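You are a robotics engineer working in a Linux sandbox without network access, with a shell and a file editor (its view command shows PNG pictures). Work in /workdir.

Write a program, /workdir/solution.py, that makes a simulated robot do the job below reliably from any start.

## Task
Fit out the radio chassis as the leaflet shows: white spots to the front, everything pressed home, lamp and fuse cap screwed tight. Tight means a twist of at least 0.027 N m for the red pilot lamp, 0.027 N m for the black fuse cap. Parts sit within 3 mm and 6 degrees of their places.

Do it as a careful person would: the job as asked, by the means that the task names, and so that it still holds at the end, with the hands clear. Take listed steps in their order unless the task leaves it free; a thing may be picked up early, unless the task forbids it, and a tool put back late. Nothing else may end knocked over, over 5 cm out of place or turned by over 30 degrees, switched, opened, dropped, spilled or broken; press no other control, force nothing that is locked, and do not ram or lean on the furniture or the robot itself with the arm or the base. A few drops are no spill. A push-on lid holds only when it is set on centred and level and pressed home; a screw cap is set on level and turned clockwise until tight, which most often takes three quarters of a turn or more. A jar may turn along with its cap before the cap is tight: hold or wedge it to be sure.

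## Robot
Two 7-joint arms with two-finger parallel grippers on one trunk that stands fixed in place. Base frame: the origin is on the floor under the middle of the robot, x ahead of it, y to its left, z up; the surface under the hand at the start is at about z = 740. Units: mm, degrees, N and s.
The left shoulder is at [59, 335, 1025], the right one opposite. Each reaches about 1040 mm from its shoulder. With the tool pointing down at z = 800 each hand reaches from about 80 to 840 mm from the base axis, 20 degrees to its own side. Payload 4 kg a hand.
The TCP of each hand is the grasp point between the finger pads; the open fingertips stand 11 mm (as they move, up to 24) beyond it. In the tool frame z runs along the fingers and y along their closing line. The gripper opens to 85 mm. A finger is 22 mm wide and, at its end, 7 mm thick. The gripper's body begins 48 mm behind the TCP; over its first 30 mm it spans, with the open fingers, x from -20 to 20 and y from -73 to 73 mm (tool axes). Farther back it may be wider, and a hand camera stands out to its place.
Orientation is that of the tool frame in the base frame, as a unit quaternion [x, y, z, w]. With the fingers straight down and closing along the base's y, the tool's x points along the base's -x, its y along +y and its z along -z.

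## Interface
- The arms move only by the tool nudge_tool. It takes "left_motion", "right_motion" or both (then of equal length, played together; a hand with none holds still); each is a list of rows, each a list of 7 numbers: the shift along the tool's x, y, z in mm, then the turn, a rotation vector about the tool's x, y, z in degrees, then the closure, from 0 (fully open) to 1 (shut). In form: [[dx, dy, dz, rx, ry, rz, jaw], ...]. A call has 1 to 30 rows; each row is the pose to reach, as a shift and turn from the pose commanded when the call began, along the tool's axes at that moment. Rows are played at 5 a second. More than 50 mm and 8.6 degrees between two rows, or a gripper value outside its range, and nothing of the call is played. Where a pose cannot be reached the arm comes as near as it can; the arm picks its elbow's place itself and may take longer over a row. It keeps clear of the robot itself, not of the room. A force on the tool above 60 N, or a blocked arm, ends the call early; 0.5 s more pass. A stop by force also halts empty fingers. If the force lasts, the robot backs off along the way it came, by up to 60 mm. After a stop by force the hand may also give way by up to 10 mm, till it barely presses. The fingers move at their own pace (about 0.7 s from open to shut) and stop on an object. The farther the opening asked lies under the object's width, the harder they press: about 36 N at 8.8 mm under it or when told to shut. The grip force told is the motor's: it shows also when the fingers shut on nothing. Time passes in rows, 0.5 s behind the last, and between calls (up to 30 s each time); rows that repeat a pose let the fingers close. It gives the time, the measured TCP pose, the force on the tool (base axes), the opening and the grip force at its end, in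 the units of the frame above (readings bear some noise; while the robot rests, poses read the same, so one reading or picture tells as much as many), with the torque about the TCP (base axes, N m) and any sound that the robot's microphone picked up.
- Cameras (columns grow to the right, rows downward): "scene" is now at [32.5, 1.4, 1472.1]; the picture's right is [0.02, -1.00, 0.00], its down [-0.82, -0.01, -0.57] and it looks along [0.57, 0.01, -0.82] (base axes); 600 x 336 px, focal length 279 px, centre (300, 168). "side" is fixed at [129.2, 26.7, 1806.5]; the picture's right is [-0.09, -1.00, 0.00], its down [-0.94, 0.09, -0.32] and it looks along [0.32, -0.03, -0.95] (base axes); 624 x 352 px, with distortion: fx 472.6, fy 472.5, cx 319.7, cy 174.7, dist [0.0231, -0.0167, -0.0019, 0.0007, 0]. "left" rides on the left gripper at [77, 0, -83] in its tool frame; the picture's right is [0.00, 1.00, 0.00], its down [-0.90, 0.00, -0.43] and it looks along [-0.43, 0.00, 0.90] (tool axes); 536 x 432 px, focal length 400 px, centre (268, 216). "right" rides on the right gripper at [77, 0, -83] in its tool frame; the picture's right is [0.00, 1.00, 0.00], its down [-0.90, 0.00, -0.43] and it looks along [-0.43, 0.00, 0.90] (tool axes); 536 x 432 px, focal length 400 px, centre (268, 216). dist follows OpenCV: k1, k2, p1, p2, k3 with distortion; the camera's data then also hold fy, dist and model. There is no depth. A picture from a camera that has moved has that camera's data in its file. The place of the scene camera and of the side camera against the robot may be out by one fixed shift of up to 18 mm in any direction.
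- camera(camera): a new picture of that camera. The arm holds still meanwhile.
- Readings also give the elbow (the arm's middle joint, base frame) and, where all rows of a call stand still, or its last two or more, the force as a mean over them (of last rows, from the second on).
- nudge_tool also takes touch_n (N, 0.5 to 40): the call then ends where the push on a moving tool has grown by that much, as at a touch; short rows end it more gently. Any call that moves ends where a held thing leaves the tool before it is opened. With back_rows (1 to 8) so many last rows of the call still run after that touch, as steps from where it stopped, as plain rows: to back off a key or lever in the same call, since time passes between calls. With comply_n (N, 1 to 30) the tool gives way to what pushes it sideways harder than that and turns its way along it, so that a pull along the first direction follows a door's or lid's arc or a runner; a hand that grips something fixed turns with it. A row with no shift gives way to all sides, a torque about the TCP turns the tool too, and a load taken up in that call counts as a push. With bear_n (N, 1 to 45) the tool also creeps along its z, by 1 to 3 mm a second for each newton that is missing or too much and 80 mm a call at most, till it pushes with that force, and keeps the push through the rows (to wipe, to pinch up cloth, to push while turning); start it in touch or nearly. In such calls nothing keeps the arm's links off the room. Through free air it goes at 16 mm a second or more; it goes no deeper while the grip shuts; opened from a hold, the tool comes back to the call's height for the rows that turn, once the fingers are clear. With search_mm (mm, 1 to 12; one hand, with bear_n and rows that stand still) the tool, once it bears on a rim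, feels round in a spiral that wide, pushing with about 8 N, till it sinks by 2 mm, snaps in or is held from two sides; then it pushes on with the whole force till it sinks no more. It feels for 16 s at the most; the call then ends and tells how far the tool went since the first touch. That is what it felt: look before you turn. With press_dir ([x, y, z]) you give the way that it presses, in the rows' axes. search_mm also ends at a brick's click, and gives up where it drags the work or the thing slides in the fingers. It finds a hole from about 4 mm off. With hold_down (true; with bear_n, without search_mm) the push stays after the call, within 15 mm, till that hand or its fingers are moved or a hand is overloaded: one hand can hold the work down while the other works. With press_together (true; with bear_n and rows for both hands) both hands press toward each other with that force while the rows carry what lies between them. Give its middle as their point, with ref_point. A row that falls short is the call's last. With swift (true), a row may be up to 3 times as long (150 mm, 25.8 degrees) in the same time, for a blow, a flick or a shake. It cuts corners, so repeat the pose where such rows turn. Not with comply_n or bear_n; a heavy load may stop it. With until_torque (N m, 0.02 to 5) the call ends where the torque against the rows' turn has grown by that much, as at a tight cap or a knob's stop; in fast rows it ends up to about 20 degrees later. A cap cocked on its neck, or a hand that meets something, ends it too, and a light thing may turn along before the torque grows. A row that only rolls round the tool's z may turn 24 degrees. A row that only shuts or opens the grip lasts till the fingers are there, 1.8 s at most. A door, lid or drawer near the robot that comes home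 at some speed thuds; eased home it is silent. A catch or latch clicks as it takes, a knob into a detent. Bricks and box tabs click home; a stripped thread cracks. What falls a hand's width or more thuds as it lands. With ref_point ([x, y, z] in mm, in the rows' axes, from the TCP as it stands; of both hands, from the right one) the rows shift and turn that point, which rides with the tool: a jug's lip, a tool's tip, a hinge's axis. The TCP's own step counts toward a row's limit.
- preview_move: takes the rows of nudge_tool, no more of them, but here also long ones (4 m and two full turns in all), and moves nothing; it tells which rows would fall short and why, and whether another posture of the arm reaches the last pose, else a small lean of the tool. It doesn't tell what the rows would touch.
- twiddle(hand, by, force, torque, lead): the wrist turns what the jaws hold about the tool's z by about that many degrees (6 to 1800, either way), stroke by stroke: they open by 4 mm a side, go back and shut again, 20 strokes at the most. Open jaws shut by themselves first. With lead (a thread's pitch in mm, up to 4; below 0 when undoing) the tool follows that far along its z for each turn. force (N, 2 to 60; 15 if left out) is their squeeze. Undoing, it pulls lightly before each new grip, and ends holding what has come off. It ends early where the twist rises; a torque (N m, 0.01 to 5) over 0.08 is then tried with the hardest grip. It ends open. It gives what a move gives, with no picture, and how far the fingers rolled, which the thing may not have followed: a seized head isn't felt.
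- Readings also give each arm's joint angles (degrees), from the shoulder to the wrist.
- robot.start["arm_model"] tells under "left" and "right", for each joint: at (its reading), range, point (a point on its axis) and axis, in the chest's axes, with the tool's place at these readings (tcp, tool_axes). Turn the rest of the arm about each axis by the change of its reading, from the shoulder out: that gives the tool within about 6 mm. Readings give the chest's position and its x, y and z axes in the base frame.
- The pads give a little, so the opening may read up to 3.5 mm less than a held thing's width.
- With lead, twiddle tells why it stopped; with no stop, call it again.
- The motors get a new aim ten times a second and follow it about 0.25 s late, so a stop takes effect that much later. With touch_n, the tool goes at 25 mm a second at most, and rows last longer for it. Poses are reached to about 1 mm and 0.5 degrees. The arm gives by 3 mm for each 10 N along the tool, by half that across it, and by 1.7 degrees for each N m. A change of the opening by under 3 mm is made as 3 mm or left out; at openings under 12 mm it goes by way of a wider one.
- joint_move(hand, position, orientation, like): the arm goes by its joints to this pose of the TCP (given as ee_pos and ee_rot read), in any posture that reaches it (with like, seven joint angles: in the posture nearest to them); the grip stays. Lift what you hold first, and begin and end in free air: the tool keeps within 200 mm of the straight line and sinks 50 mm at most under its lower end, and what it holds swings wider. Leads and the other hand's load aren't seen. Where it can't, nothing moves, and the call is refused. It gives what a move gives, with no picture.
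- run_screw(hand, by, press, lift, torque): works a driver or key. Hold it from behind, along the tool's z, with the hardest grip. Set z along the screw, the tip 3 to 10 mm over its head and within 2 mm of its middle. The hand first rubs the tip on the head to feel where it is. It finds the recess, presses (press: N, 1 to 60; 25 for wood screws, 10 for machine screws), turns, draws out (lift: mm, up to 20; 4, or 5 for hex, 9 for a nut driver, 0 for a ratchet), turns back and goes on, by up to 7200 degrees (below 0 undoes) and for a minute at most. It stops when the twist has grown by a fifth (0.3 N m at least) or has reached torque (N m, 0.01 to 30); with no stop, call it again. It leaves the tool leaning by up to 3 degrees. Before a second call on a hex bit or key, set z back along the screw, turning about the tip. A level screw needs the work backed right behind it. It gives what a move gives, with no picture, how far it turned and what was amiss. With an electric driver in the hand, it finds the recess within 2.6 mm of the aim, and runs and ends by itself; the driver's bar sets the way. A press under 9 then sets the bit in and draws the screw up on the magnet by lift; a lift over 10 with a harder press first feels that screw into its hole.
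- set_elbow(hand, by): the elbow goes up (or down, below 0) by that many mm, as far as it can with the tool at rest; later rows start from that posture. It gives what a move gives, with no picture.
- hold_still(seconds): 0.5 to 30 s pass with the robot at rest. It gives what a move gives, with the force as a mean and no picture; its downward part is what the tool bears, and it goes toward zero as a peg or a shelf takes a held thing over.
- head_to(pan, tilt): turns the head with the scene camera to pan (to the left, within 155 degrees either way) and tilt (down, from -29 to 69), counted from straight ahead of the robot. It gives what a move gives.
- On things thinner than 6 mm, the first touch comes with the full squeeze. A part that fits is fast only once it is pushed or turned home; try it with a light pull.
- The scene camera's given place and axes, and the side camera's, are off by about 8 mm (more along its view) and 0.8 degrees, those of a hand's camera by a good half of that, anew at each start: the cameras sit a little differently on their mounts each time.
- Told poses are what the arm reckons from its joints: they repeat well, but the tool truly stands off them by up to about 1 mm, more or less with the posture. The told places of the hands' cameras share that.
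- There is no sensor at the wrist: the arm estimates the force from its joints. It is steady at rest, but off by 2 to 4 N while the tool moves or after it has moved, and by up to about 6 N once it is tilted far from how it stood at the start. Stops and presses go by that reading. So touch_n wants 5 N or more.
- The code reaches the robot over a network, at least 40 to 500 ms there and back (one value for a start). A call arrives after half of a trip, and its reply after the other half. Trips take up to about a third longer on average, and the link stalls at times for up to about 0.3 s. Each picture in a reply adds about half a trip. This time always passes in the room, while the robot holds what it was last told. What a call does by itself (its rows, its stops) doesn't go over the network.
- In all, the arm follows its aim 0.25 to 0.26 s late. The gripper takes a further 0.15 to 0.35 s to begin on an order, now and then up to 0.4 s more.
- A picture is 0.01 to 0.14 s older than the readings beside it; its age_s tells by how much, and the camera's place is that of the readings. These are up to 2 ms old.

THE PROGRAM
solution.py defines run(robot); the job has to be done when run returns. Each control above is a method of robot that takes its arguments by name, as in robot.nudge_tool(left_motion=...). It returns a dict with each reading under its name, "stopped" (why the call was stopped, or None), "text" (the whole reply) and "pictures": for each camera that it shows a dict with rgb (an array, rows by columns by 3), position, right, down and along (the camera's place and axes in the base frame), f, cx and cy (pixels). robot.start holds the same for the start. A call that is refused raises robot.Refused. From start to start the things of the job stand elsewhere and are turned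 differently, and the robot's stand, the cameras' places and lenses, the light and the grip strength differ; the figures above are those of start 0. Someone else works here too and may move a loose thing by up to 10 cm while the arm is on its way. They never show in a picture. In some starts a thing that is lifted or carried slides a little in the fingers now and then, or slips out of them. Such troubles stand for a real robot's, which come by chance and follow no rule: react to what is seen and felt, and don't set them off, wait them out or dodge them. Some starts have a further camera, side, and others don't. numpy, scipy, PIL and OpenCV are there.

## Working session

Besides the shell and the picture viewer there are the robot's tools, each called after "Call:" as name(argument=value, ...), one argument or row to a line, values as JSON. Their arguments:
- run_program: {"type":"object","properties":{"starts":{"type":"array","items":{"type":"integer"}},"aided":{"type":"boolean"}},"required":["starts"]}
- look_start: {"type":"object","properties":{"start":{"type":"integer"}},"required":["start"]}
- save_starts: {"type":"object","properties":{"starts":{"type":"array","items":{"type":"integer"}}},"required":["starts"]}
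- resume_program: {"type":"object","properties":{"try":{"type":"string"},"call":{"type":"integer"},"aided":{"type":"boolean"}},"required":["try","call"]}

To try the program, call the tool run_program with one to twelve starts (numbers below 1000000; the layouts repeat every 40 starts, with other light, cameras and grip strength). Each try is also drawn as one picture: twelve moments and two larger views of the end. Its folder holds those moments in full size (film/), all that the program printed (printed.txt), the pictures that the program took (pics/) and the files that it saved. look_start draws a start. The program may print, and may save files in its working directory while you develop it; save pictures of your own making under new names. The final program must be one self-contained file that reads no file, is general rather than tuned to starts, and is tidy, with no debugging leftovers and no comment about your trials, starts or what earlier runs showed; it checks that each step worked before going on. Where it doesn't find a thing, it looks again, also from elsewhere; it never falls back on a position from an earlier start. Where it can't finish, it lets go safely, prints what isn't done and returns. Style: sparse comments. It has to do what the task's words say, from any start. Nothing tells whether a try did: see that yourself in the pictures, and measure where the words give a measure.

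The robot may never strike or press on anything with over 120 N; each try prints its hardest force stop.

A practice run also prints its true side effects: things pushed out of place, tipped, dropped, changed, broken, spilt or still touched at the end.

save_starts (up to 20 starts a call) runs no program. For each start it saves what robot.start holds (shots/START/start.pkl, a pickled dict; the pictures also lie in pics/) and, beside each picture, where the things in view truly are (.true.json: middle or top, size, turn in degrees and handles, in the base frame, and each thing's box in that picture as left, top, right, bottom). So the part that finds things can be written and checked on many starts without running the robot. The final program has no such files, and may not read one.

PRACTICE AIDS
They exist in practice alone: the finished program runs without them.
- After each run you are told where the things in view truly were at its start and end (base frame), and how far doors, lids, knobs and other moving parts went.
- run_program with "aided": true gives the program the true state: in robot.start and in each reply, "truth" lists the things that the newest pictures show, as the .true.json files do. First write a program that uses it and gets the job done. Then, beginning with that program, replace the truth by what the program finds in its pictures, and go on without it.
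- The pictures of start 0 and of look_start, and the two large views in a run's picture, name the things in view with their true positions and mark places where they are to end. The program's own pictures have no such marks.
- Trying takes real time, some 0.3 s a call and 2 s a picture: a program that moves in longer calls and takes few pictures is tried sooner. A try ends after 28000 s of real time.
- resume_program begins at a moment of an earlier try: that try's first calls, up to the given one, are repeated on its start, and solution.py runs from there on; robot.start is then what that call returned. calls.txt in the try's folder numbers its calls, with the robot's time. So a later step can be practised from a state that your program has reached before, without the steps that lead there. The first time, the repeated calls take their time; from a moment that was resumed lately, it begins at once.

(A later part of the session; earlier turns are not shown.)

```bash
cd /workdir && cat dev/log.py dev/build.sh dev/ed.py dev/lib.py
```

```text
# ---- dev hook: logging
import pickle as _pk, time as _tm
_LOG = {"pics": 0, "t0": _tm.time(), "n": 0, "arms": {}}
np.set_printoptions(suppress=True, linewidth=250)
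def _note(*text):
    with open("log.txt", "a") as f: print(*text, file=f)
class _Spy:
    def __init__(self, robot):
        self._r = robot; self.start = robot.start; self.Refused = robot.Refused
    def __getattr__(self, tool):
        def go(**kw):
            _LOG["n"] += 1
            try:
                r = getattr(self._r, tool)(**kw)
            except self._r.Refused as e:
                _note(f"#{_LOG['n']} REFUSED {tool} {e}"); raise
            if tool == "camera":
                cam = kw["camera"]; arm = _LOG["arms"].get(cam); b = _LOG.get("bench")
                pic = dict(r["pictures"][cam]); pic["rgb"] = cv2.imencode(".png", np.asarray(pic["rgb"]))[1]
                rec = dict(pic=pic, cam=cam, truth=r.get("truth"), call=_LOG["n"], state={getattr(t, "name", "leaflet"): t.pose for t in b.solids()} if b else {},
                           fitted=[p.name for p in b.parts if p.fitted] if b else [])
                if arm: rec.update(pose=arm.pose, opening=arm.opening, mount=arm.mount_error, gain=arm.gain, load=arm.load and arm.load.name, grasp=arm.grasp)
                _pk.dump(rec, open(f"p{_LOG['pics']:03d}.pkl", "wb"))
                _note(f"#{_LOG['n']} PIC{_LOG['pics']} {cam}"); _LOG["pics"] += 1
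                if r.get("truth"): _LOG["truth"] = r["truth"]
                return r
            side = kw.get("hand") or ("left" if "left_motion" in kw else "right")
            if side + "_ee_pos" not in r:
                _note(f"#{_LOG['n']} {tool} {r.get('text')}"); return r
            opts = {k: v for k, v in kw.items() if not k.endswith("_motion") and k not in ("like", "position", "orientation", "hand", "press_dir", "ref_point")}
            pose = shift(*r[side + "_ee_pos"]); pose[:3, :3] = Rotation.from_quat(r[side + "_ee_rot"]).as_matrix()
            f = lambda v, d=0: ",".join(f"{x:.{d}f}" for x in v)
            _LOG["clock"] = r["clock"]
            _note(f"#{_LOG['n']} t={r['clock']:.0f} {side[0]} {tool[:5]}{len(kw.get(side + '_motion', []))} {opts or ''} p={f(pose[:3,3],1)} a={f(tilt_and_spin(pose))} w={r[side+'_grip_width']:.1f} F={f(r[side+'_force'])} q={f(r[side+'_joint angles'])} {r.get('heard') or ''} {str(r['stopped'] or '').replace('the force on the tool changed by as much as w', 'TOUCH|').split('|')[0][:150]} {[v for k, v in r.items() if 'since the first' in k or k == 'fingers rolled'] or ''}")
            return r
        return go
_ainit, _binit = Arm.__init__, Bench.__init__
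def _a(self, robot, side):
    _ainit(self, robot, side); _LOG["arms"][side] = self
def _b(self):
    _binit(self); _LOG["bench"] = self
Arm.__init__, Bench.__init__ = _a, _b
_NM = {'black fuse cap':'fuse cap','red pilot lamp':'pilot lamp','tuning knob':'tuning knob','small radio knob':'volume knob','black crystal holder':'crystal','orange capacitor':'capacitor','green plug-in coil':'green coil','yellow plug-in coil':'yellow coil','blue plug-in coil':'blue coil','screening can':'can over the green coil','red radio valve':'red valve','gold radio valve':'gold valve','grey radio valve':'grey valve','clear radio valve':'clear valve'}
def _err(part, pose):
    if pose is None or "truth" not in _LOG: return ""
    P = {p.name: p for p in _LOG["bench"].parts}; c = to_world(pose, UP * part.shape.height / 2)
    tt = [x for x in _LOG["truth"] if x["name"] in _NM and P[_NM[x["name"]]].shape is part.shape]
    if not tt: return "T?"
    x = min(tt, key=lambda x: np.linalg.norm(c - x["centre"]))
    return f"err={(c - x['centre']).round(1)} tilt={lean(pose):.0f}/{x['tilt']} yaw={bearing(pose[:3, 0]):.0f}/{x.get('yaw')}"
def _hook(cls, name, after):
    if not hasattr(cls, name): return
    inner = getattr(cls, name)
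    def outer(*a, **k):
        t = _tm.process_time(); r = inner(*a, **k)
        text = after(r, *a, **k)
        if text: _note("   ", name, text, f"({_tm.process_time() - t:.1f}s)")
        return r
    setattr(cls, name, outer)
_hook(Bench, "recognise", lambda r, b, part, views, *a, **k: f"{part.name} n={len(views)} merit={r[1]:.2f} " + (f"at={r[0][:3,3].round()} lean={lean(r[0]):.0f} " if r[0] is not None else "") + _err(part, r[0]))
def _move(m):
    if not m: return "NONE"
    a, b = m.part.pose @ m.grasp, m.target @ m.grasp
    return f"{m.part.name} {m.purpose.upper()} {m.arm.side} cost={m.cost:.0f} w={m.width:.0f}/{m.opening:.0f} tips={to_world(m.grasp, UP * tip_length(m.width)).round()} from {a[:3,3].round()}{tilt_and_spin(a).round()} to {b[:3,3].round()}{tilt_and_spin(b).round()}"
_hook(Planner, "plan", lambda r, *a: _move(r))
_hook(Planner, "make_room", lambda r, *a: _move(r))
_hook(Bench, "is_gone", lambda r, b, part, v: r and part.name)
def _bench(r, s):
    b = s.bench; _pk.dump(dict(poses=[t.pose for t in (*b.boards, b.leaflet, *b.parts)], table=b.table), open("bench.pkl", "wb"))
_hook(Scout, "survey", _bench)
_cl = Scout.check_load
def _check_load(s, arm, view):
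    before = arm.load.pose; r = _cl(s, arm, view); p = arm.load
    d = (p.pose - before)[:3, 3] @ arm.pose[:3, :3]; t = Rotation.from_matrix((p.pose @ inverse(before))[:3, :3]).as_rotvec(degrees=True) @ arm.pose[:3, :3]
    _note("    load", p.name, "foot moved", d.round(1), "turned", t.round(1), _err(p, p.pose)); return r
Scout.check_load = _check_load
_rb, _fs = refine_board, find_spot
def refine_board(board, pose, *a):
    r = _rb(board, pose, *a); d = inverse(pose) @ r[0]
    _note("    board", board.name, d[:2, 3].round(1), round(bearing(d[:, 0]), 2), f"support={r[1]:.2f} n={r[2]}"); return r
def find_spot(part, *a):
    r = _fs(part, *a); _note("    spot", part.name, r if r is None else round(r, 1)); return r
_print = print
def print(*a, **k):
    if "file" not in k: _note("!!", *a)
    _print(*a, **k)
_cal = calibrate_camera
def calibrate_camera(*a):
    r = _cal(*a); _note("    calibrate", r[0].round(2), r[1][:2, 3].round(1), round(bearing(r[1][:3, 0]), 2), round(r[2], 2)); return r
_run = run
def run(robot):
    try:
        _run(_Spy(robot))
    finally:
        print("real", round(_tm.time() - _LOG["t0"]), "cpu", round(_tm.process_time()), "pics", _LOG["pics"])
#!/bin/bash
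cd /workdir; cat src/*.py > dev/sol.py; cp dev/sol.py solution.py
for h in "$@"; do cat dev/$h.py >> solution.py; done
python3 -c "import runpy; runpy.run_path('solution.py')" && echo built
def sub(path, old, new, n=1):
    p='/workdir/'+(path if '/' in path else 'src/'+path+'.py'); s=open(p).read()
    assert s.count(old)>=1, ('missing', path, old[:60])
    assert n==0 or s.count(old)==n, ('count', s.count(old), path, old[:60])
    open(p,'w').write(s.replace(old,new))
def span(path, start, end, new):
    p='/workdir/'+(path if '/' in path else 'src/'+path+'.py'); s=open(p).read()
    i=s.index(start); j=s.index(end,i+1) if end else len(s)
    open(p,'w').write(s[:i]+new+s[j:])
import sys,pickle,glob,time,json,os
sys.path.insert(0,'/workdir/dev')
from sol import *
from mont import mont
np.set_printoptions(suppress=True,linewidth=220,precision=2)
def rec(run,i):
    d=glob.glob(f'/workdir/runs/{run}*')[0] if not os.path.isdir(run) else run
    r=pickle.load(open(f'{d}/p{i:03d}.pkl','rb')); r['pic']['rgb']=cv2.imdecode(r['pic']['rgb'],1); return r
def view(r,mount=None,gain=None):
    if r['cam'] in('scene','side'): return View(r['pic'])
    return View(r['pic'],r['mount'] if mount is None else mount,r['gain'] if gain is None else gain,Blocks(finger_boxes(r['opening']),r['pose']))
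def img(v,label='',pts=(),sc=1,raw=True):
    im=np.clip((v.raw if raw else v.rgb)[...,::-1],0,255).astype(np.uint8)
    im=cv2.resize(im,None,fx=sc,fy=sc,interpolation=cv2.INTER_CUBIC)
    for P,c in pts:
        for u in (v.project(P)+.5)*sc-.5:
            x,y=np.round(u).astype(int)
            if 0<=x<im.shape[1] and 0<=y<im.shape[0]: im[y,x]=c
    im=np.ascontiguousarray(im[::-1,::-1]) if v.fingers else im
    cv2.putText(im,str(label),(150,14),0,.5,(0,255,255),1); return im
if __name__=='__main__':
    mont([img(view(rec(sys.argv[1],int(i))),i) for i in sys.argv[4:]],int(sys.argv[2]),'/workdir/pics/m.png',float(sys.argv[3]))
NM={'black fuse cap':'fuse cap','red pilot lamp':'pilot lamp','tuning knob':'tuning knob','small radio knob':'volume knob','black crystal holder':'crystal','orange capacitor':'capacitor','green plug-in coil':'green coil','yellow plug-in coil':'yellow coil','blue plug-in coil':'blue coil','screening can':'can over the green coil','red radio valve':'red valve','gold radio valve':'gold valve','grey radio valve':'grey valve'}
def survey(run):
    o=pickle.load(open('/workdir/dev/boards.pkl','rb'))[run]; b=Bench(); V={}
    for x,p in zip(b.boards,o['boards']): x.pose=p
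    for side,ids in (('left',range(1,17)),('right',range(17,26))):
        vs=[view(rec(run,i),o[side]) for i in ids]; g=colour_gain(b.chassis,vs[:6])
        for i,v in zip(ids,vs): v.correct(o[side],g); V[i]=v
    sv=view(rec(run,0)); sv.correct(np.zeros(6),colour_gain(b.chassis,[sv])); b.leaflet.pose=find_leaflet([sv],b.chassis)
    return b,V,rec(run,0)['truth']
RUNS=sorted(glob.glob('runs/01[12]_*'))
def crop(v,p,half=45,out=240,label='',pts=()):
    p=np.array(p,float); u=v.project(p); k=out/2/(half*v.f/np.linalg.norm(p-v.eye))
    M=np.array([[-k,0,out/2+k*u[0]],[0,-k,out/2+k*u[1]]])
    im=np.clip(cv2.warpAffine(v.rgb[...,::-1]*1.25,M,(out,out),flags=cv2.INTER_CUBIC),0,255).astype(np.uint8)
    for P,c in pts:
        for q in v.project(P)@M[:,:2].T+M[:,2]:
            x,y=np.round(q).astype(int)
            if 0<=x<out and 0<=y<out: im[y,x]=c
    cv2.putText(im,str(label),(2,12),0,.4,(0,255,255),1); return im
def best_views(V,p,n,sol=()):
    p=np.array([p],float); c=[i for i,v in V.items() if v.sees(p+[[15,0,0],[-15,0,0],[0,15,0],[0,-15,0]]).all() and v.sees(p+[0,0,12],sol).all()]
    return sorted(c,key=lambda i:np.linalg.norm(V[i].eye-p))[:n]
```

```bash
cd /workdir && mkdir -p bak && cp -r src bak/src_01 && dev/build.sh log
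```

```text
built
```

Call:
run_program(
  starts=[120,122,123],
  aided=true,
)

```text
start 120: the program ran to its end; ended at 1766 s after 864 calls; force stops 0; side effects: none; picture: runs/014_start120/film.png
truly, at the start (base frame, mm): radio chassis middle [526.0, -46.0, 793.0], turned -91.0 degrees; black fuse cap middle [479.0, -396.0, 762.0], turned -92.0 degrees; red pilot lamp middle [482.0, -316.0, 764.0], turned -92.0 degrees; tuning knob middle [401.0, -353.0, 768.0], turned -92.0 degrees; small radio knob middle [404.0, -273.0, 768.0], turned -92.0 degrees; small radio knob middle [398.0, -433.0, 768.0], turned -92.0 degrees; black crystal holder middle [519.0, 166.0, 768.0], turned -1.0 degrees; orange capacitor middle [581.0, 254.0, 782.0], turned -1.0 degrees; green plug-in coil middle [461.0, 257.0, 778.0], turned -1.0 degrees; yellow plug-in coil middle [635.0, 237.0, 754.0], turned -170.0 degrees; blue plug-in coil middle [349.0, 273.0, 754.0], turned 3.0 degrees; screening can middle [574.0, -280.0, 791.0], turned -92.0 degrees; screening can middle [571.0, -360.0, 791.0], turned -92.0 degrees; screening can middle [568.0, -440.0, 791.0], turned -92.0 degrees; red radio valve middle [523.0, 346.0, 793.0], turned -1.0 degrees; gold radio valve middle [551.0, 421.0, 756.0], turned 101.0 degrees
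truly, at the end (base frame, mm): radio chassis middle [526.0, -46.0, 793.0], turned -91.0 degrees; black fuse cap middle [511.0, -184.0, 809.0], turned 42.0 degrees; red pilot lamp middle [457.0, -101.0, 812.0], turned -72.0 degrees; tuning knob middle [461.0, 77.0, 807.0], turned -41.0 degrees; small radio knob middle [459.0, 15.0, 807.0], turned -59.0 degrees; small radio knob middle [458.0, -41.0, 807.0], turned -45.0 degrees; black crystal holder middle [457.0, -162.0, 804.0], turned -91.0 degrees; orange capacitor middle [518.0, -134.0, 818.0], turned -91.0 degrees; green plug-in coil middle [529.0, 76.0, 813.0], turned -91.0 degrees; blue plug-in coil middle [525.0, -68.0, 813.0], turned -91.0 degrees; screening can middle [527.0, 4.0, 826.0], turned -66.0 degrees; screening can middle [529.0, 76.0, 826.0], turned -40.0 degrees; screening can middle [525.0, -68.0, 826.0], turned -56.0 degrees; red radio valve middle [595.0, 80.0, 829.0], turned -91.0 degrees; gold radio valve middle [594.0, 19.0, 829.0], turned -91.0 degrees; grey radio valve middle [598.0, -41.0, 842.0], turned -91.0 degrees
crystal: it is not where it was
crystal: it is not where it was
crystal: it did not snap home
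yellow coil: the hand was stopped on its way down
grey valve: it is not where it was
grey valve: it is not where it was
grey valve: it did not snap home
grey valve: it is not where it was
grey valve: it is not where it was
grey valve: it is not where it was
grey valve: it did not snap home
grey valve: it is not where it was
grey valve: it is not where it was
Stopping: a step of the leaflet could not be finished.
Not done: grey valve.
real 2853 cpu 83 pics 234

start 122: the program ran to its end; ended at 2833 s after 1194 calls; force stops 0; side effects: none; picture: runs/014_start122/film.png
truly, at the start (base frame, mm): radio chassis middle [529.0, -34.0, 793.0], turned 2.0 degrees; black fuse cap middle [569.0, -358.0, 762.0], turned -84.0 degrees; red pilot lamp middle [561.0, -279.0, 764.0], turned -84.0 degrees; tuning knob middle [485.0, -326.0, 768.0], turned -84.0 degrees; small radio knob middle [477.0, -247.0, 768.0], turned -84.0 degrees; small radio knob middle [494.0, -406.0, 768.0], turned -84.0 degrees; black crystal holder middle [321.0, 149.0, 750.0], turned 45.0 degrees; orange capacitor middle [507.0, 167.0, 755.0], turned -83.0 degrees; green plug-in coil middle [440.0, 340.0, 778.0], turned -79.0 degrees; yellow plug-in coil middle [451.0, 281.0, 778.0], turned -79.0 degrees; blue plug-in coil middle [429.0, 399.0, 778.0], turned -79.0 degrees; screening can middle [646.0, -230.0, 791.0], turned -84.0 degrees; screening can middle [655.0, -309.0, 791.0], turned -84.0 degrees; screening can middle [663.0, -389.0, 791.0], turned -84.0 degrees; red radio valve middle [647.0, 197.0, 756.0], turned -142.0 degrees; gold radio valve middle [515.0, 514.0, 756.0], turned 111.0 degrees
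truly, at the end (base frame, mm): radio chassis middle [529.0, -34.0, 793.0], turned 2.0 degrees; black fuse cap middle [668.0, -42.0, 809.0], turned -50.0 degrees; red pilot lamp middle [587.0, -100.0, 812.0], turned -53.0 degrees; tuning knob middle [409.0, -106.0, 807.0], turned -55.0 degrees; small radio knob middle [471.0, -104.0, 807.0], turned 63.0 degrees; small radio knob middle [527.0, -102.0, 807.0], turned -50.0 degrees; black crystal holder middle [649.0, -96.0, 803.0], turned -178.0 degrees; orange capacitor middle [618.0, -38.0, 818.0], turned 2.0 degrees; green plug-in coil middle [407.0, -38.0, 813.0], turned 2.0 degrees; yellow plug-in coil middle [479.0, -36.0, 813.0], turned 2.0 degrees; blue plug-in coil middle [551.0, -34.0, 813.0], turned 2.0 degrees; screening can middle [479.0, -36.0, 826.0], turned -63.0 degrees; screening can middle [407.0, -38.0, 826.0], turned -57.0 degrees; screening can middle [551.0, -34.0, 826.0], turned -58.0 degrees; red radio valve middle [399.0, 28.0, 829.0], turned 2.0 degrees; gold radio valve middle [461.0, 29.0, 829.0], turned 2.0 degrees
volume knob: it did not snap home
volume knob: it is not where it was
capacitor: it did not enter its socket
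capacitor: it did not enter its socket
capacitor: it did not enter its socket
crystal: it is not where it was
crystal: it is not where it was
capacitor: it did not enter its socket
capacitor: it did not enter its socket
capacitor: it did not snap home
capacitor: its white spot is not to be seen
capacitor: it did not snap home
yellow coil: it did not snap home
clear valve: it did not go all the way down
clear valve: it did not snap home
clear valve: it is not where it was
gold valve: it did not snap home
clear valve: there is no way to take it
clear valve: it is nowhere to be seen
clear valve: it is nowhere to be seen
Stopping: a step of the leaflet could not be finished.
Not done: clear valve.
real 5073 cpu 318 pics 272

start 123: the program ran to its end; ended at 1844 s after 825 calls; force stops 0; side effects: none; picture: runs/014_start123/film.png
truly, at the start (base frame, mm): radio chassis middle [552.0, 3.0, 793.0], turned -81.0 degrees; black fuse cap middle [574.0, -368.0, 762.0], turned -73.0 degrees; red pilot lamp middle [551.0, -291.0, 764.0], turned -73.0 degrees; tuning knob middle [486.0, -353.0, 768.0], turned -73.0 degrees; small radio knob middle [463.0, -276.0, 768.0], turned -73.0 degrees; small radio knob middle [509.0, -429.0, 768.0], turned -73.0 degrees; black crystal holder middle [309.0, 348.0, 756.0], turned -81.0 degrees; orange capacitor middle [477.0, 224.0, 782.0], turned -81.0 degrees; green plug-in coil middle [459.0, 343.0, 778.0], turned -81.0 degrees; yellow plug-in coil middle [309.0, 244.0, 754.0], turned 177.0 degrees; blue plug-in coil middle [402.0, 469.0, 754.0], turned -123.0 degrees; screening can middle [626.0, -227.0, 791.0], turned -73.0 degrees; screening can middle [649.0, -304.0, 791.0], turned -73.0 degrees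; screening can middle [672.0, -380.0, 791.0], turned -73.0 degrees; red radio valve middle [557.0, 297.0, 793.0], turned -81.0 degrees; gold radio valve middle [502.0, 506.0, 756.0], turned -175.0 degrees
truly, at the end (base frame, mm): radio chassis middle [552.0, 3.0, 793.0], turned -81.0 degrees; black fuse cap middle [546.0, -127.0, 808.0], turned -159.0 degrees; red pilot lamp middle [493.0, -63.0, 812.0], turned -27.0 degrees; tuning knob middle [466.0, 113.0, 807.0], turned -30.0 degrees; small radio knob middle [475.0, 52.0, 807.0], turned -41.0 degrees; small radio knob middle [484.0, -3.0, 807.0], turned -19.0 degrees; black crystal holder middle [504.0, -124.0, 803.0], turned 99.0 degrees; orange capacitor middle [559.0, -85.0, 818.0], turned -81.0 degrees; green plug-in coil middle [533.0, 124.0, 813.0], turned -81.0 degrees; yellow plug-in coil middle [544.0, 53.0, 813.0], turned -81.0 degrees; blue plug-in coil middle [555.0, -19.0, 813.0], turned -81.0 degrees; screening can middle [544.0, 53.0, 826.0], turned -47.0 degrees; screening can middle [533.0, 124.0, 826.0], turned -24.0 degrees; screening can middle [555.0, -19.0, 826.0], turned -44.0 degrees; red radio valve middle [597.0, 140.0, 829.0], turned -81.0 degrees; gold radio valve middle [607.0, 79.0, 829.0], turned -81.0 degrees
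crystal: it is not where it was
crystal: it is not where it was
yellow coil: it did not snap home
clear valve: it is not where it was
grey valve: it did not enter its socket
grey valve: it did not enter its socket
grey valve: it did not enter its socket
grey valve: it did not snap home
grey valve: there is no way to take it
grey valve: there is no way to take it
grey valve: there is no way to take it
grey valve: there is no way to take it
grey valve: there is no way to take it
Stopping: a step of the leaflet could not be finished.
Not done: grey valve.
real 4313 cpu 63 pics 164
```

```bash
cd /workdir && ls runs/014_start120 | head -20; head -c 1500 runs/014_start120/calls.txt; echo; head -150 runs/014_start120/log.txt | cut -c1-220
```

```text
bench.pkl
calls.txt
film
film.png
log.txt
p000.pkl
p001.pkl
p002.pkl
p003.pkl
p004.pkl
p005.pkl
p006.pkl
p007.pkl
p008.pkl
p009.pkl
p010.pkl
p011.pkl
p012.pkl
p013.pkl
p014.pkl
1 3.9 s nudge_tool
2 6.9 s nudge_tool
3 8.1 s head_to
4 8.2 s camera
5 14.3 s nudge_tool
6 14.3 s camera
7 17.2 s nudge_tool
8 17.2 s camera
9 20.1 s nudge_tool
10 20.1 s camera
11 23.0 s nudge_tool
12 23.1 s camera
13 24.7 s nudge_tool
14 24.8 s camera
15 29.6 s nudge_tool
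16 30.5 s nudge_tool
17 30.6 s camera
18 34.7 s nudge_tool
19 34.7 s camera
20 37.7 s nudge_tool
21 37.8 s camera
22 40.0 s nudge_tool
23 40.1 s camera
24 42.3 s nudge_tool
25 42.4 s camera
26 44.7 s nudge_tool
27 44.7 s camera
28 47.0 s nudge_tool
29 47.0 s camera
30 58.2 s nudge_tool
31 62.2 s nudge_tool
32 62.3 s camera
33 65.3 s nudge_tool
34 65.4 s camera
35 68.2 s nudge_tool
36 68.3 s camera
37 71.1 s nudge_tool
38 71.2 s camera
39 73.0 s nudge_tool
40 73.1 s camera
41 78.0 s nudge_tool
42 78.7 s nudge_tool
43 78.8 s camera
44 82.4 s nudge_tool
45 82.5 s camera
46 86.1 s nudge_tool
47 86.2 s camera
48 89.9 s nudge_tool
49 89.9 s camera
50 97.4 s nudge_tool
51 102.2 s nudge_tool
52 103.6 s nudge_tool
53 103.7 s camera
54 104.6 s nudge_tool
55 107.2 s nudge_tool
56 108.5 s nudge_tool
57 109.7 s nudge_tool
58 112.5 s nudge_tool
59 112.5 s camera
60 114.1 s nudge_tool
61 115.3 s nudge_tool
62 116.1 s nudge_tool
63 119.0 s nudge_tool
64 175.0 s twiddle
65 186.4 s twiddle
66 187.7 s nudge_tool
67 188.9 s nudge_tool
68 191.6 s nudge_tool
69 191.6 s camera
70 192.6 s nudge_tool
71 195.1 s nudge_tool
72 196.5 s nudge_tool
73 197.7 s nudge_tool
74 199.7 s nudge_tool
75 199.8 s camera
76 200.6 s nudge_tool
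77 2
#1 t=4 l nudge13  p=380.7,619.7,1009.9 a=-0,-0,-120 w=85.1 F=-2,0,-2 q=-59,21,-24,90,8,71,154   
#2 t=7 r nudge12  p=380.4,-620.7,1009.5 a=0,-0,120 w=85.1 F=1,-1,1 q=-73,25,-46,89,18,74,145   
#3 t=8 r head_0 {'pan': 0, 'tilt': 55} p=380.6,-620.1,1009.9 a=0,-0,120 w=85.1 F=2,-1,0 q=-73,25,-46,89,18,74,145   
#4 PIC0 scene
#5 t=14 l nudge20  p=530.9,-47.6,944.0 a=0,0,165 w=85.1 F=0,-0,-1 q=22,51,-42,56,31,82,138   
#6 PIC1 left
#7 t=17 l nudge11  p=530.0,-48.3,944.2 a=0,0,-105 w=85.1 F=-1,-1,-0 q=29,47,-22,57,16,79,57   
#8 PIC2 left
#9 t=20 l nudge11  p=530.3,-48.2,944.7 a=-0,0,-15 w=85.1 F=-1,0,1 q=38,45,-2,58,2,77,-25   
#10 PIC3 left
#11 t=23 l nudge11  p=530.4,-47.8,944.6 a=-0,-0,75 w=85.1 F=-1,1,-1 q=47,45,18,59,-13,78,-106   
#12 PIC4 left
#13 t=25 l nudge5  p=553.4,39.8,1014.8 a=-0,-0,75 w=85.1 F=-0,0,-1 q=39,38,18,58,-12,85,-98   
#14 PIC5 left
#15 t=30 l nudge21  p=508.6,-127.0,1014.7 a=0,-0,-97 w=85.1 F=-0,1,-1 q=42,52,-15,32,12,97,47   
#16 t=30 l nudge1  p=507.6,-134.4,1014.9 a=0,-0,-105 w=85.1 F=-2,-0,-2 q=42,53,-16,30,13,98,55   
#17 PIC6 left
    calibrate [ 5.36 -4.    5.53 -0.22 -0.24  0.02] [526.2 -45.6] -91.48 0.35
#18 t=35 l nudge11  p=494.6,257.4,1048.8 a=0,0,-135 w=85.1 F=-1,1,-2 q=-7,21,-24,83,8,79,118   
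#19 PIC7 left
#20 t=38 l nudge8  p=494.4,258.6,1048.7 a=0,0,-75 w=85.1 F=-2,-0,-1 q=0,19,-13,83,4,78,62   
#21 PIC8 left
#22 t=40 l nudge8  p=493.4,258.3,1049.0 a=-0,0,-15 w=85.1 F=-2,0,-2 q=8,18,-2,84,0,78,5   
#23 PIC9 left
#24 t=42 l nudge8  p=493.5,258.1,1048.6 a=-0,0,45 w=85.1 F=1,-0,-1 q=15,18,9,84,-3,78,-52   
#25 PIC10 left
#26 t=45 l nudge8  p=493.5,258.6,1048.6 a=-0,0,105 w=85.1 F=-2,2,-1 q=23,18,20,84,-6,78,-108   
#27 PIC11 left
#28 t=47 l nudge8  p=493.9,258.3,1048.7 a=-0,0,165 w=85.1 F=-2,0,-2 q=31,19,31,85,-10,79,-164   
#29 PIC12 left
    board rack [ 0.1 -0.7] 0.6 support=0.57 n=1510
    recognise red valve n=6 merit=0.65 at=[523. 345. 746.] lean=1 err=[0.4 0.1 0.6] tilt=1/0 yaw=-1/-1.0 (0.7s)
    recognise blue coil n=6 merit=0.74 at=[351. 242. 754.] lean=90 err=[0.4 0.7 0.1] tilt=90/90 yaw=-177/3.0 (0.9s)
    recognise green coil n=6 merit=0.76 at=[461. 258. 746.] lean=0 err=[ 0.1  0.8 -0.1] tilt=0/0 yaw=-5/-1.0 (0.5s)
    recognise yellow coil n=6 merit=0.70 at=[640. 205. 754.] lean=90 err=[-0.2  0.   0.2] tilt=90/90 yaw=-171/-170.0 (1.0s)
    recognise gold valve n=6 merit=0.80 at=[505. 414. 756.] lean=90 err=[0.8 0.7 0.6] tilt=90/89 yaw=100/101.0 (0.8s)
    recognise capacitor n=6 merit=0.76 at=[581. 255. 746.] lean=0 err=[0.2 1.  0.5] tilt=0/0 yaw=-6/-1.0 (0.6s)
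    recognise grey valve n=6 merit=0.68 at=[695. 265. 759.] lean=90 T? (1.0s)
    recognise clear valve n=6 merit=0.55 at=[463. 348. 746.] lean=1 T? (1.1s)
    recognise crystal n=6 merit=0.50 at=[519. 166. 748.] lean=1 err=[0.1 0.2 0.4] tilt=1/0 yaw=-1/-1.0 (0.7s)
#30 t=58 l nudge11  p=379.8,619.5,1009.8 a=-0,0,165 w=85.1 F=-1,2,-2 q=-13,22,42,92,-15,73,-108   
#31 t=62 r nudge17  p=525.8,-45.2,944.1 a=-0,-0,180 w=85.1 F=1,-0,0 q=6,47,-53,72,37,78,123   
#32 PIC13 right
#33 t=65 r nudge11  p=526.5,-45.8,943.9 a=-0,0,90 w=85.1 F=1,0,-1 q=15,40,-31,73,20,72,44   
#34 PIC14 right
#35 t=68 r nudge11  p=526.0,-45.7,944.2 a=0,-0,0 w=85.1 F=0,-0,-1 q=26,37,-10,74,6,70,-36   
#36 PIC15 right
#37 t=71 r nudge11  p=526.1,-45.1,944.3 a=-0,0,-90 w=85.1 F=0,0,-1 q=38,37,13,74,-8,70,-116   
#38 PIC16 right
#39 t=73 r nudge5  p=525.6,-136.2,1014.0 a=0,-0,-90 w=85.1 F=1,-0,-2 q=31,28,14,76,-7,77,-107   
#40 PIC17 right
#41 t=78 r nudge21  p=525.5,36.3,1014.4 a=-0,0,82 w=85.1 F=-1,-1,-2 q=29,44,-23,51,16,88,35   
#42 t=79 r nudge1  p=526.2,44.5,1014.6 a=-0,-0,90 w=85.1 F=0,-2,-1 q=29,45,-25,49,17,89,42   
#43 PIC18 right
    calibrate [-3.17  2.2   2.39  0.13 -0.21 -0.43] [524.7 -44.9] -91.09 0.38
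#44 t=82 r nudge12  p=483.5,-361.7,1049.0 a=-0,-0,60 w=85.1 F=1,1,-0 q=-18,17,-18,86,6,77,59   
#45 PIC19 right
#46 t=86 r nudge15  p=483.8,-361.7,1048.9 a=0,-0,-60 w=85.1 F=-1,0,-1 q=-2,16,3,87,-1,77,-55   
#47 PIC20 right
#48 t=90 r nudge15  p=483.7,-361.2,1048.7 a=0,-0,180 w=85.1 F=0,1,-1 q=14,17,24,87,-7,78,-169   
#49 PIC21 right
    board tray [ 0.3 -0.5] 0.15 support=0.83 n=173
    recognise can over the green coil n=3 merit=0.67 at=[ 571. -358.  759.] lean=0 err=[-0.3  2.2 -0. ] tilt=0/0 yaw=-8/-92.0 (0.4s)
    recognise can over the yellow coil n=3 merit=0.65 at=[ 573. -278.  759.] lean=0 err=[-0.8  2.   0. ] tilt=0/0 yaw=-11/-92.0 (0.4s)
    recognise can over the blue coil n=3 merit=0.61 at=[ 568. -438.  759.] lean=0 err=[ 0.3  1.7 -0. ] tilt=0/0 yaw=-7/-92.0 (0.3s)
    recognise pilot lamp n=3 merit=0.66 at=[ 481. -315.  749.] lean=0 err=[-1.4  0.8  0.5] tilt=0/0 yaw=-6/-92.0 (0.2s)
    recognise tuning knob n=3 merit=0.50 at=[ 400. -353.  759.] lean=0 err=[-1.2  0.3 -0.1] tilt=0/0 yaw=-8/-92.0 (0.2s)
    recognise volume knob n=3 merit=0.67 at=[ 402. -272.  759.] lean=0 err=[-1.8  1.3 -0. ] tilt=0/0 yaw=-5/-92.0 (0.3s)
    recognise tone knob n=3 merit=0.65 at=[ 397. -433.  759.] lean=0 err=[-1.3 -0.2 -0. ] tilt=0/0 yaw=-17/-92.0 (0.3s)
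    recognise fuse cap n=3 merit=0.58 at=[ 479. -395.  749.] lean=0 err=[-0.3  1.1 -0. ] tilt=0/0 yaw=-3/-92.0 (0.3s)
    plan pilot lamp FIT right cost=9 w=16/28 tips=[ 0.  0. 13.] from [ 481. -315.  786.][  0.   0. 144.] to [ 456. -100.  833.][  0.  -0. 164.] (0.1s)
#50 t=97 r nudge21  p=482.2,-337.1,1049.0 a=0,0,-10 w=28.2 F=1,-1,-2 q=-6,16,-7,87,2,77,-10   
#51 t=102 r nudge21  p=481.0,-315.0,977.3 a=0,0,144 w=28.2 F=0,-1,-1 q=-22,23,-34,96,14,66,130   
#52 t=104 r nudge4  p=481.3,-314.7,835.8 a=0,0,144 w=28.2 F=1,0,-2 q=-18,35,-28,108,23,43,121   
#53 PIC22 right
    recognise pilot lamp n=1 merit=0.68 at=[ 483. -316.  749.] lean=0 err=[0.5 0.2 0.5] tilt=0/0 yaw=-6/-92.0 (0.1s)
#54 t=105 r nudge1  p=483.1,-316.1,836.0 a=0,0,144 w=28.2 F=1,-1,-1 q=-18,35,-28,107,23,43,122   
#55 t=107 r nudge2 {'touch_n': 9} p=482.6,-315.6,786.4 a=0,-0,144 w=28.2 F=-1,1,-0 q=-15,40,-24,110,27,36,118   
#56 t=108 r nudge1  p=482.6,-315.6,786.4 a=0,-0,144 w=16.0 F=-1,1,-0 q=-15,40,-24,110,27,36,118   
#57 t=110 r nudge3  p=483.3,-315.7,821.6 a=0,-0,144 w=16.0 F=0,-1,-3 q=-17,36,-27,108,24,41,120   
#58 t=112 r nudge7  p=455.8,-100.5,860.1 a=0,-0,164 w=16.0 F=1,0,-3 q=8,37,-34,99,26,52,111   
#59 PIC23 right
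    load pilot lamp foot moved [-0.3  0.2 -0.3] turned [0.  0.1 0. ] err=[0.3 0.6 0.5] tilt=0/0 yaw=14/-73.0
    board chassis [0.4 0.2] 0.03 support=0.78 n=84
#60 t=114 r nudge1  p=455.7,-100.5,860.2 a=0,-0,164 w=16.0 F=1,0,-3 q=8,37,-34,99,26,52,111   
#61 t=115 r nudge1 {'touch_n': 9} p=455.3,-99.6,846.4 a=0,-0,164 w=16.0 F=1,1,-0 q=8,38,-34,100,27,50,110   
#62 t=116 r nudge1  p=455.0,-101.2,846.1 a=0,-0,164 w=16.0 F=0,1,0 q=8,38,-34,100,27,49,110   
#63 t=119 r nudge13 {'touch_n': 13} p=456.3,-100.3,837.1 a=0,-0,164 w=16.0 F=1,0,-1 q=8,39,-33,101,28,48,109  stopped in row 12 (right hand): TOUCH 
#64 t=175 r twidd0 {'by': 1200, 'force': 15, 'torque': 0.06, 'lead': 1.5} p=455.3,-100.1,834.1 a=-0,-1,37 w=24.3 F=-0,-1,-0 q=27,35,-5,102,5,43,2  the twist at the wrist rose to the torque asked for [709.0]
#65 t=186 r twidd0 {'by': 1200, 'force': 15, 'torque': 0.06, 'lead': 1.5} p=455.2,-100.1,834.1 a=-0,-0,29 w=24.3 F=0,1,-2 q=28,35,-3,102,3,43,-4  the twist at the wrist rose to the torque asked for [2.0]
#66 t=188 r nudge1  p=455.2,-100.1,834.2 a=-0,-0,29 w=28.5 F=0,1,-2 q=28,35,-3,102,3,43,-4   
#67 t=189 r nudge3  p=455.3,-100.1,884.7 a=-0,-0,29 w=28.5 F=-0,-1,-2 q=28,30,-4,98,2,51,-4   
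    plan fuse cap FIT right cost=8 w=19/31 tips=[ 0. -0. 13.] from [ 479. -395.  786.][-0. -0. 27.] to [ 510. -183.  833.][-0. -0. 59.] (0.1s)
#68 t=192 r nudge10  p=479.3,-394.9,836.0 a=-0,0,27 w=31.4 F=0,-1,-0 q=-10,31,-1,108,1,41,35   
#69 PIC24 right
    recognise fuse cap n=1 merit=0.37 at=[ 480. -395.  749.] lean=0 err=[ 0.6  0.8 -0.1] tilt=0/0 yaw=-3/-92.0 (0.1s)
#70 t=193 r nudge1  p=480.0,-395.3,836.6 a=-0,-0,27 w=31.4 F=-1,-0,0 q=-10,32,-1,108,1,41,35   
#71 t=195 r nudge2 {'touch_n': 9} p=479.9,-395.5,786.7 a=-0,-0,27 w=31.4 F=-0,-0,-2 q=-10,37,-1,110,1,33,35   
#72 t=196 r nudge1  p=479.9,-395.5,787.0 a=-0,-0,27 w=18.9 F=-0,-0,-1 q=-10,37,-1,110,1,33,35   
#73 t=198 r nudge3  p=480.1,-395.2,821.7 a=-0,-0,27 w=18.9 F=0,-1,-3 q=-10,33,-1,108,1,38,35   
#74 t=200 r nudge7  p=510.4,-183.0,861.4 a=-0,-0,59 w=18.9 F=1,-2,-1 q=11,34,-10,96,8,50,34   
#75 PIC25 right
    load fuse cap foot moved [-4.2 -0.3  4.1] turned [ 0.1 -3.2  0.2] err=[-2.5 -2.  -4.8] tilt=3/0 yaw=29/-60.0
    board chassis [-0.3 -0.6] -0.1 support=0.79 n=82
#76 t=201 r nudge1  p=511.0,-180.9,865.9 a=3,-2,59 w=18.9 F=0,0,-1 q=9,33,-12,99,6,47,36   
#77 t=202 r nudge1 {'touch_n': 9} p=511.1,-180.8,851.4 a=3,-2,59 w=18.9 F=1,-1,-1 q=9,34,-12,99,7,44,36   
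#78 t=202 r nudge1  p=509.7,-182.3,851.7 a=3,-2,59 w=18.9 F=-0,-0,-2 q=9,34,-12,100,7,44,36   
#79 t=205 r nudge13 {'touch_n': 13} p=510.5,-181.8,843.6 a=3,-2,59 w=18.9 F=0,1,0 q=9,35,-12,100,7,43,36  stopped in row 11 (right hand): TOUCH 
#80 t=274 r twidd0 {'by': 1200, 'force': 15, 'torque': 0.06, 'lead': 1.5} p=510.0,-183.7,840.9 a=3,-2,169 w=28.5 F=0,-0,-0 q=49,43,51,102,-44,55,-170   [970.0]
#81 t=295 r twidd0 {'by': 1200, 'force': 15, 'torque': 0.06, 'lead': 1.5} p=509.5,-183.7,841.2 a=2,-2,-20 w=28.5 F=0,1,-2 q=21,34,6,101,-8,43,-30  the twist at the wrist rose to the torque asked for [2.0]
#82 t=307 r twidd0 {'by': 1200, 'force': 15, 'torque': 0.06, 'lead': 1.5} p=509.3,-183.6,841.4 a=2,-2,-29 w=28.5 F=1,-1,-2 q=23,34,9,101,-10,43,-37  the twist at the wrist rose to the torque asked for [2.0]
#83 t=308 r nudge1  p=509.3,-183.6,841.3 a=2,-2,-29 w=31.7 F=1,-1,-2 q=23,34,9,101,-10,43,-37   
#84 t=310 r nudge3  p=507.9,-185.6,891.6 a=2,-2,-29 w=31.7 F=-0,-1,-2 q=23,30,10,98,-8,51,-38   
    plan tuning knob FIT right cost=17 w=37/49 tips=[-0. -0.  3.] from [ 400. -353.  785.][  0.   0. -23.] to [459.  78. 824.][-0. -0. 29.] (0.1s)
#85 t=312 r nudge7  p=399.8,-353.0,833.8 a=0,0,-23 w=49.6 F=1,2,0 q=4,24,10,124,-8,33,-12   
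#86 PIC26 right
    recognise tuning knob n=1 merit=0.47 at=[ 400. -352.  759.] lean=0 err=[-0.5  0.6 -0.1] tilt=0/0 yaw=-8/-92.0 (0.1s)
#87 t=313 r nudge1  p=400.8,-352.6,833.9 a=0,-0,-23 w=49.6 F=0,0,-0 q=4,24,10,124,-8,33,-12   
#88 t=315 r nudge2 {'touch_n': 9} p=400.5,-352.7,783.9 a=0,-0,-23 w=49.3 F=1,1,-2 q=2,32,7,126,-10,23,-9   
#89 t=317 r nudge1  p=400.4,-352.6,784.3 a=0,-0,-23 w=38.1 F=1,1,-2 q=2,32,8,126,-10,23,-9   
#90 t=318 r nudge3  p=400.6,-352.6,819.3 a=0,-0,-23 w=38.1 F=0,1,-3 q=3,26,9,124,-8,30,-11   
#91 t=321 r nudge14  p=459.2,78.9,853.4 a=0,-0,29 w=38.1 F=0,0,-1 q=43,45,-5,75,4,59,-20   
#92 PIC27 right
    load tuning knob foot moved [0. 0. 0.] turned [0. 0. 0.] err=[-0.7 -0.   0. ] tilt=0/1 yaw=44/-40.0
    board chassis [-0.   0.2] 0.08 support=0.77 n=46
#93 t=322 r nudge1  p=458.8,78.4,853.3 a=0,-0,29 w=38.1 F=0,-0,-2 q=43,45,-5,75,5,59,-20   
#94 t=323 r nudge1 {'touch_n': 9} p=459.1,78.0,839.5 a=0,-0,29 w=38.1 F=-0,-1,-0 q=43,46,-5,76,5,57,-20   
#95 t=324 r nudge1  p=459.1,78.0,839.8 a=0,-0,29 w=38.1 F=-0,-1,-0 q=43,46,-5,76,5,57,-20   
#96 t=328 r nudge15 {'touch_n': 13} p=459.1,78.0,824.3 a=0,-1,29 w=38.1 F=-1,-3,12 q=43,47,-5,77,5,55,-20   
#97 t=328 r nudge1  p=459.1,78.0,824.6 a=0,-0,29 w=38.1 F=0,-0,1 q=43,47,-5,77,5,56,-20   
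#98 t=330 r nudge1  p=459.0,78.0,824.5 a=0,-0,29 w=49.6 F=-0,-0,0 q=43,47,-5,77,5,56,-20   
#99 t=331 r nudge3  p=458.5,77.4,874.8 a=0,-1,29 w=49.6 F=-0,-0,-2 q=43,44,-5,74,4,62,-20   
#100 t=332 r nudge1  p=459.4,78.2,864.5 a=0,-1,29 w=49.6 F=1,0,-3 q=43,44,-5,75,4,60,-20   
#101 t=333 r nudge1  p=459.4,78.1,864.9 a=0,-1,29 w=0.0 F=1,0,-3 q=43,44,-5,75,4,60,-20   
#102 t=336 r nudge11 {'touch_n': 8} p=459.8,78.6,841.1 a=0,-1,29 w=0.0 F=0,0,-1 q=43,46,-5,76,5,58,-20  stopped in row 11 (right hand): TOUCH 
#103 t=338 r nudge7  p=459.6,78.9,839.7 a=0,-0,29 w=0.0 F=-5,-3,19 q=43,46,-5,76,5,57,-20 snap  
#104 t=339 r nudge2  p=459.8,78.1,869.6 a=0,-1,29 w=0.0 F=0,0,-2 q=43,44,-5,74,4,61,-20   
    plan volume knob FIT right cost=16 w=25/37 tips=[ 0. -0.  3.] from [ 402. -272.  786.][ 0. -0. 25.] to [458.  16. 825.][-0. -0. 59.] (0.1s)
#105 t=342 r nudge12  p=401.7,-272.1,835.0 a=0,-0,26 w=36.8 F=1,0,-1 q=7,25,-3,122,2,33,14   
#106 PIC28 right
    recognise volume knob n=1 merit=0.67 at=[ 403. -273.  759.] lean=0 err=[-1.3 -0.2 -0. ] tilt=0/0 yaw=-5/-92.0 (0.1s)
#107 t=343 r nudge1  p=402.0,-273.4,835.6 a=0,-0,26 w=36.8 F=-1,0,-1 q=7,24,-3,122,2,33,14   
#108 t=346 r nudge2 {'touch_n': 9} p=401.8,-273.1,785.3 a=0,-0,26 w=36.8 F=-1,-0,-0 q=7,32,-2,125,3,23,13   
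#109 t=347 r nudge1  p=401.8,-273.1,785.6 a=0,-0,25 w=25.9 F=0,-0,1 q=8,32,-2,125,3,23,13   
#110 t=348 r nudge3  p=401.9,-273.1,821.0 a=0,-0,25 w=25.9 F=1,-1,-2 q=7,26,-3,123,3,30,13   
#111 t=351 r nudge11  p=456.9,15.6,854.1 a=0,-1,59 w=25.9 F=1,-0,-2 q=33,41,-13,86,10,54,9   
#112 PIC29 right
    load volume knob foot moved [-0.2 -0.1 -0.2] turned [-0.1 -0.6  0. ] err=[-1.7  0.3 -0.3] tilt=0/0 yaw=29/-59.0
    board chassis [0.4 0.3] -0.09 support=0.77 n=68
#113 t=352 r nudge1  p=458.1,15.2,854.3 a=1,-1,59 w=25.9 F=1,-1,-2 q=33,40,-13,86,10,54,10   
```

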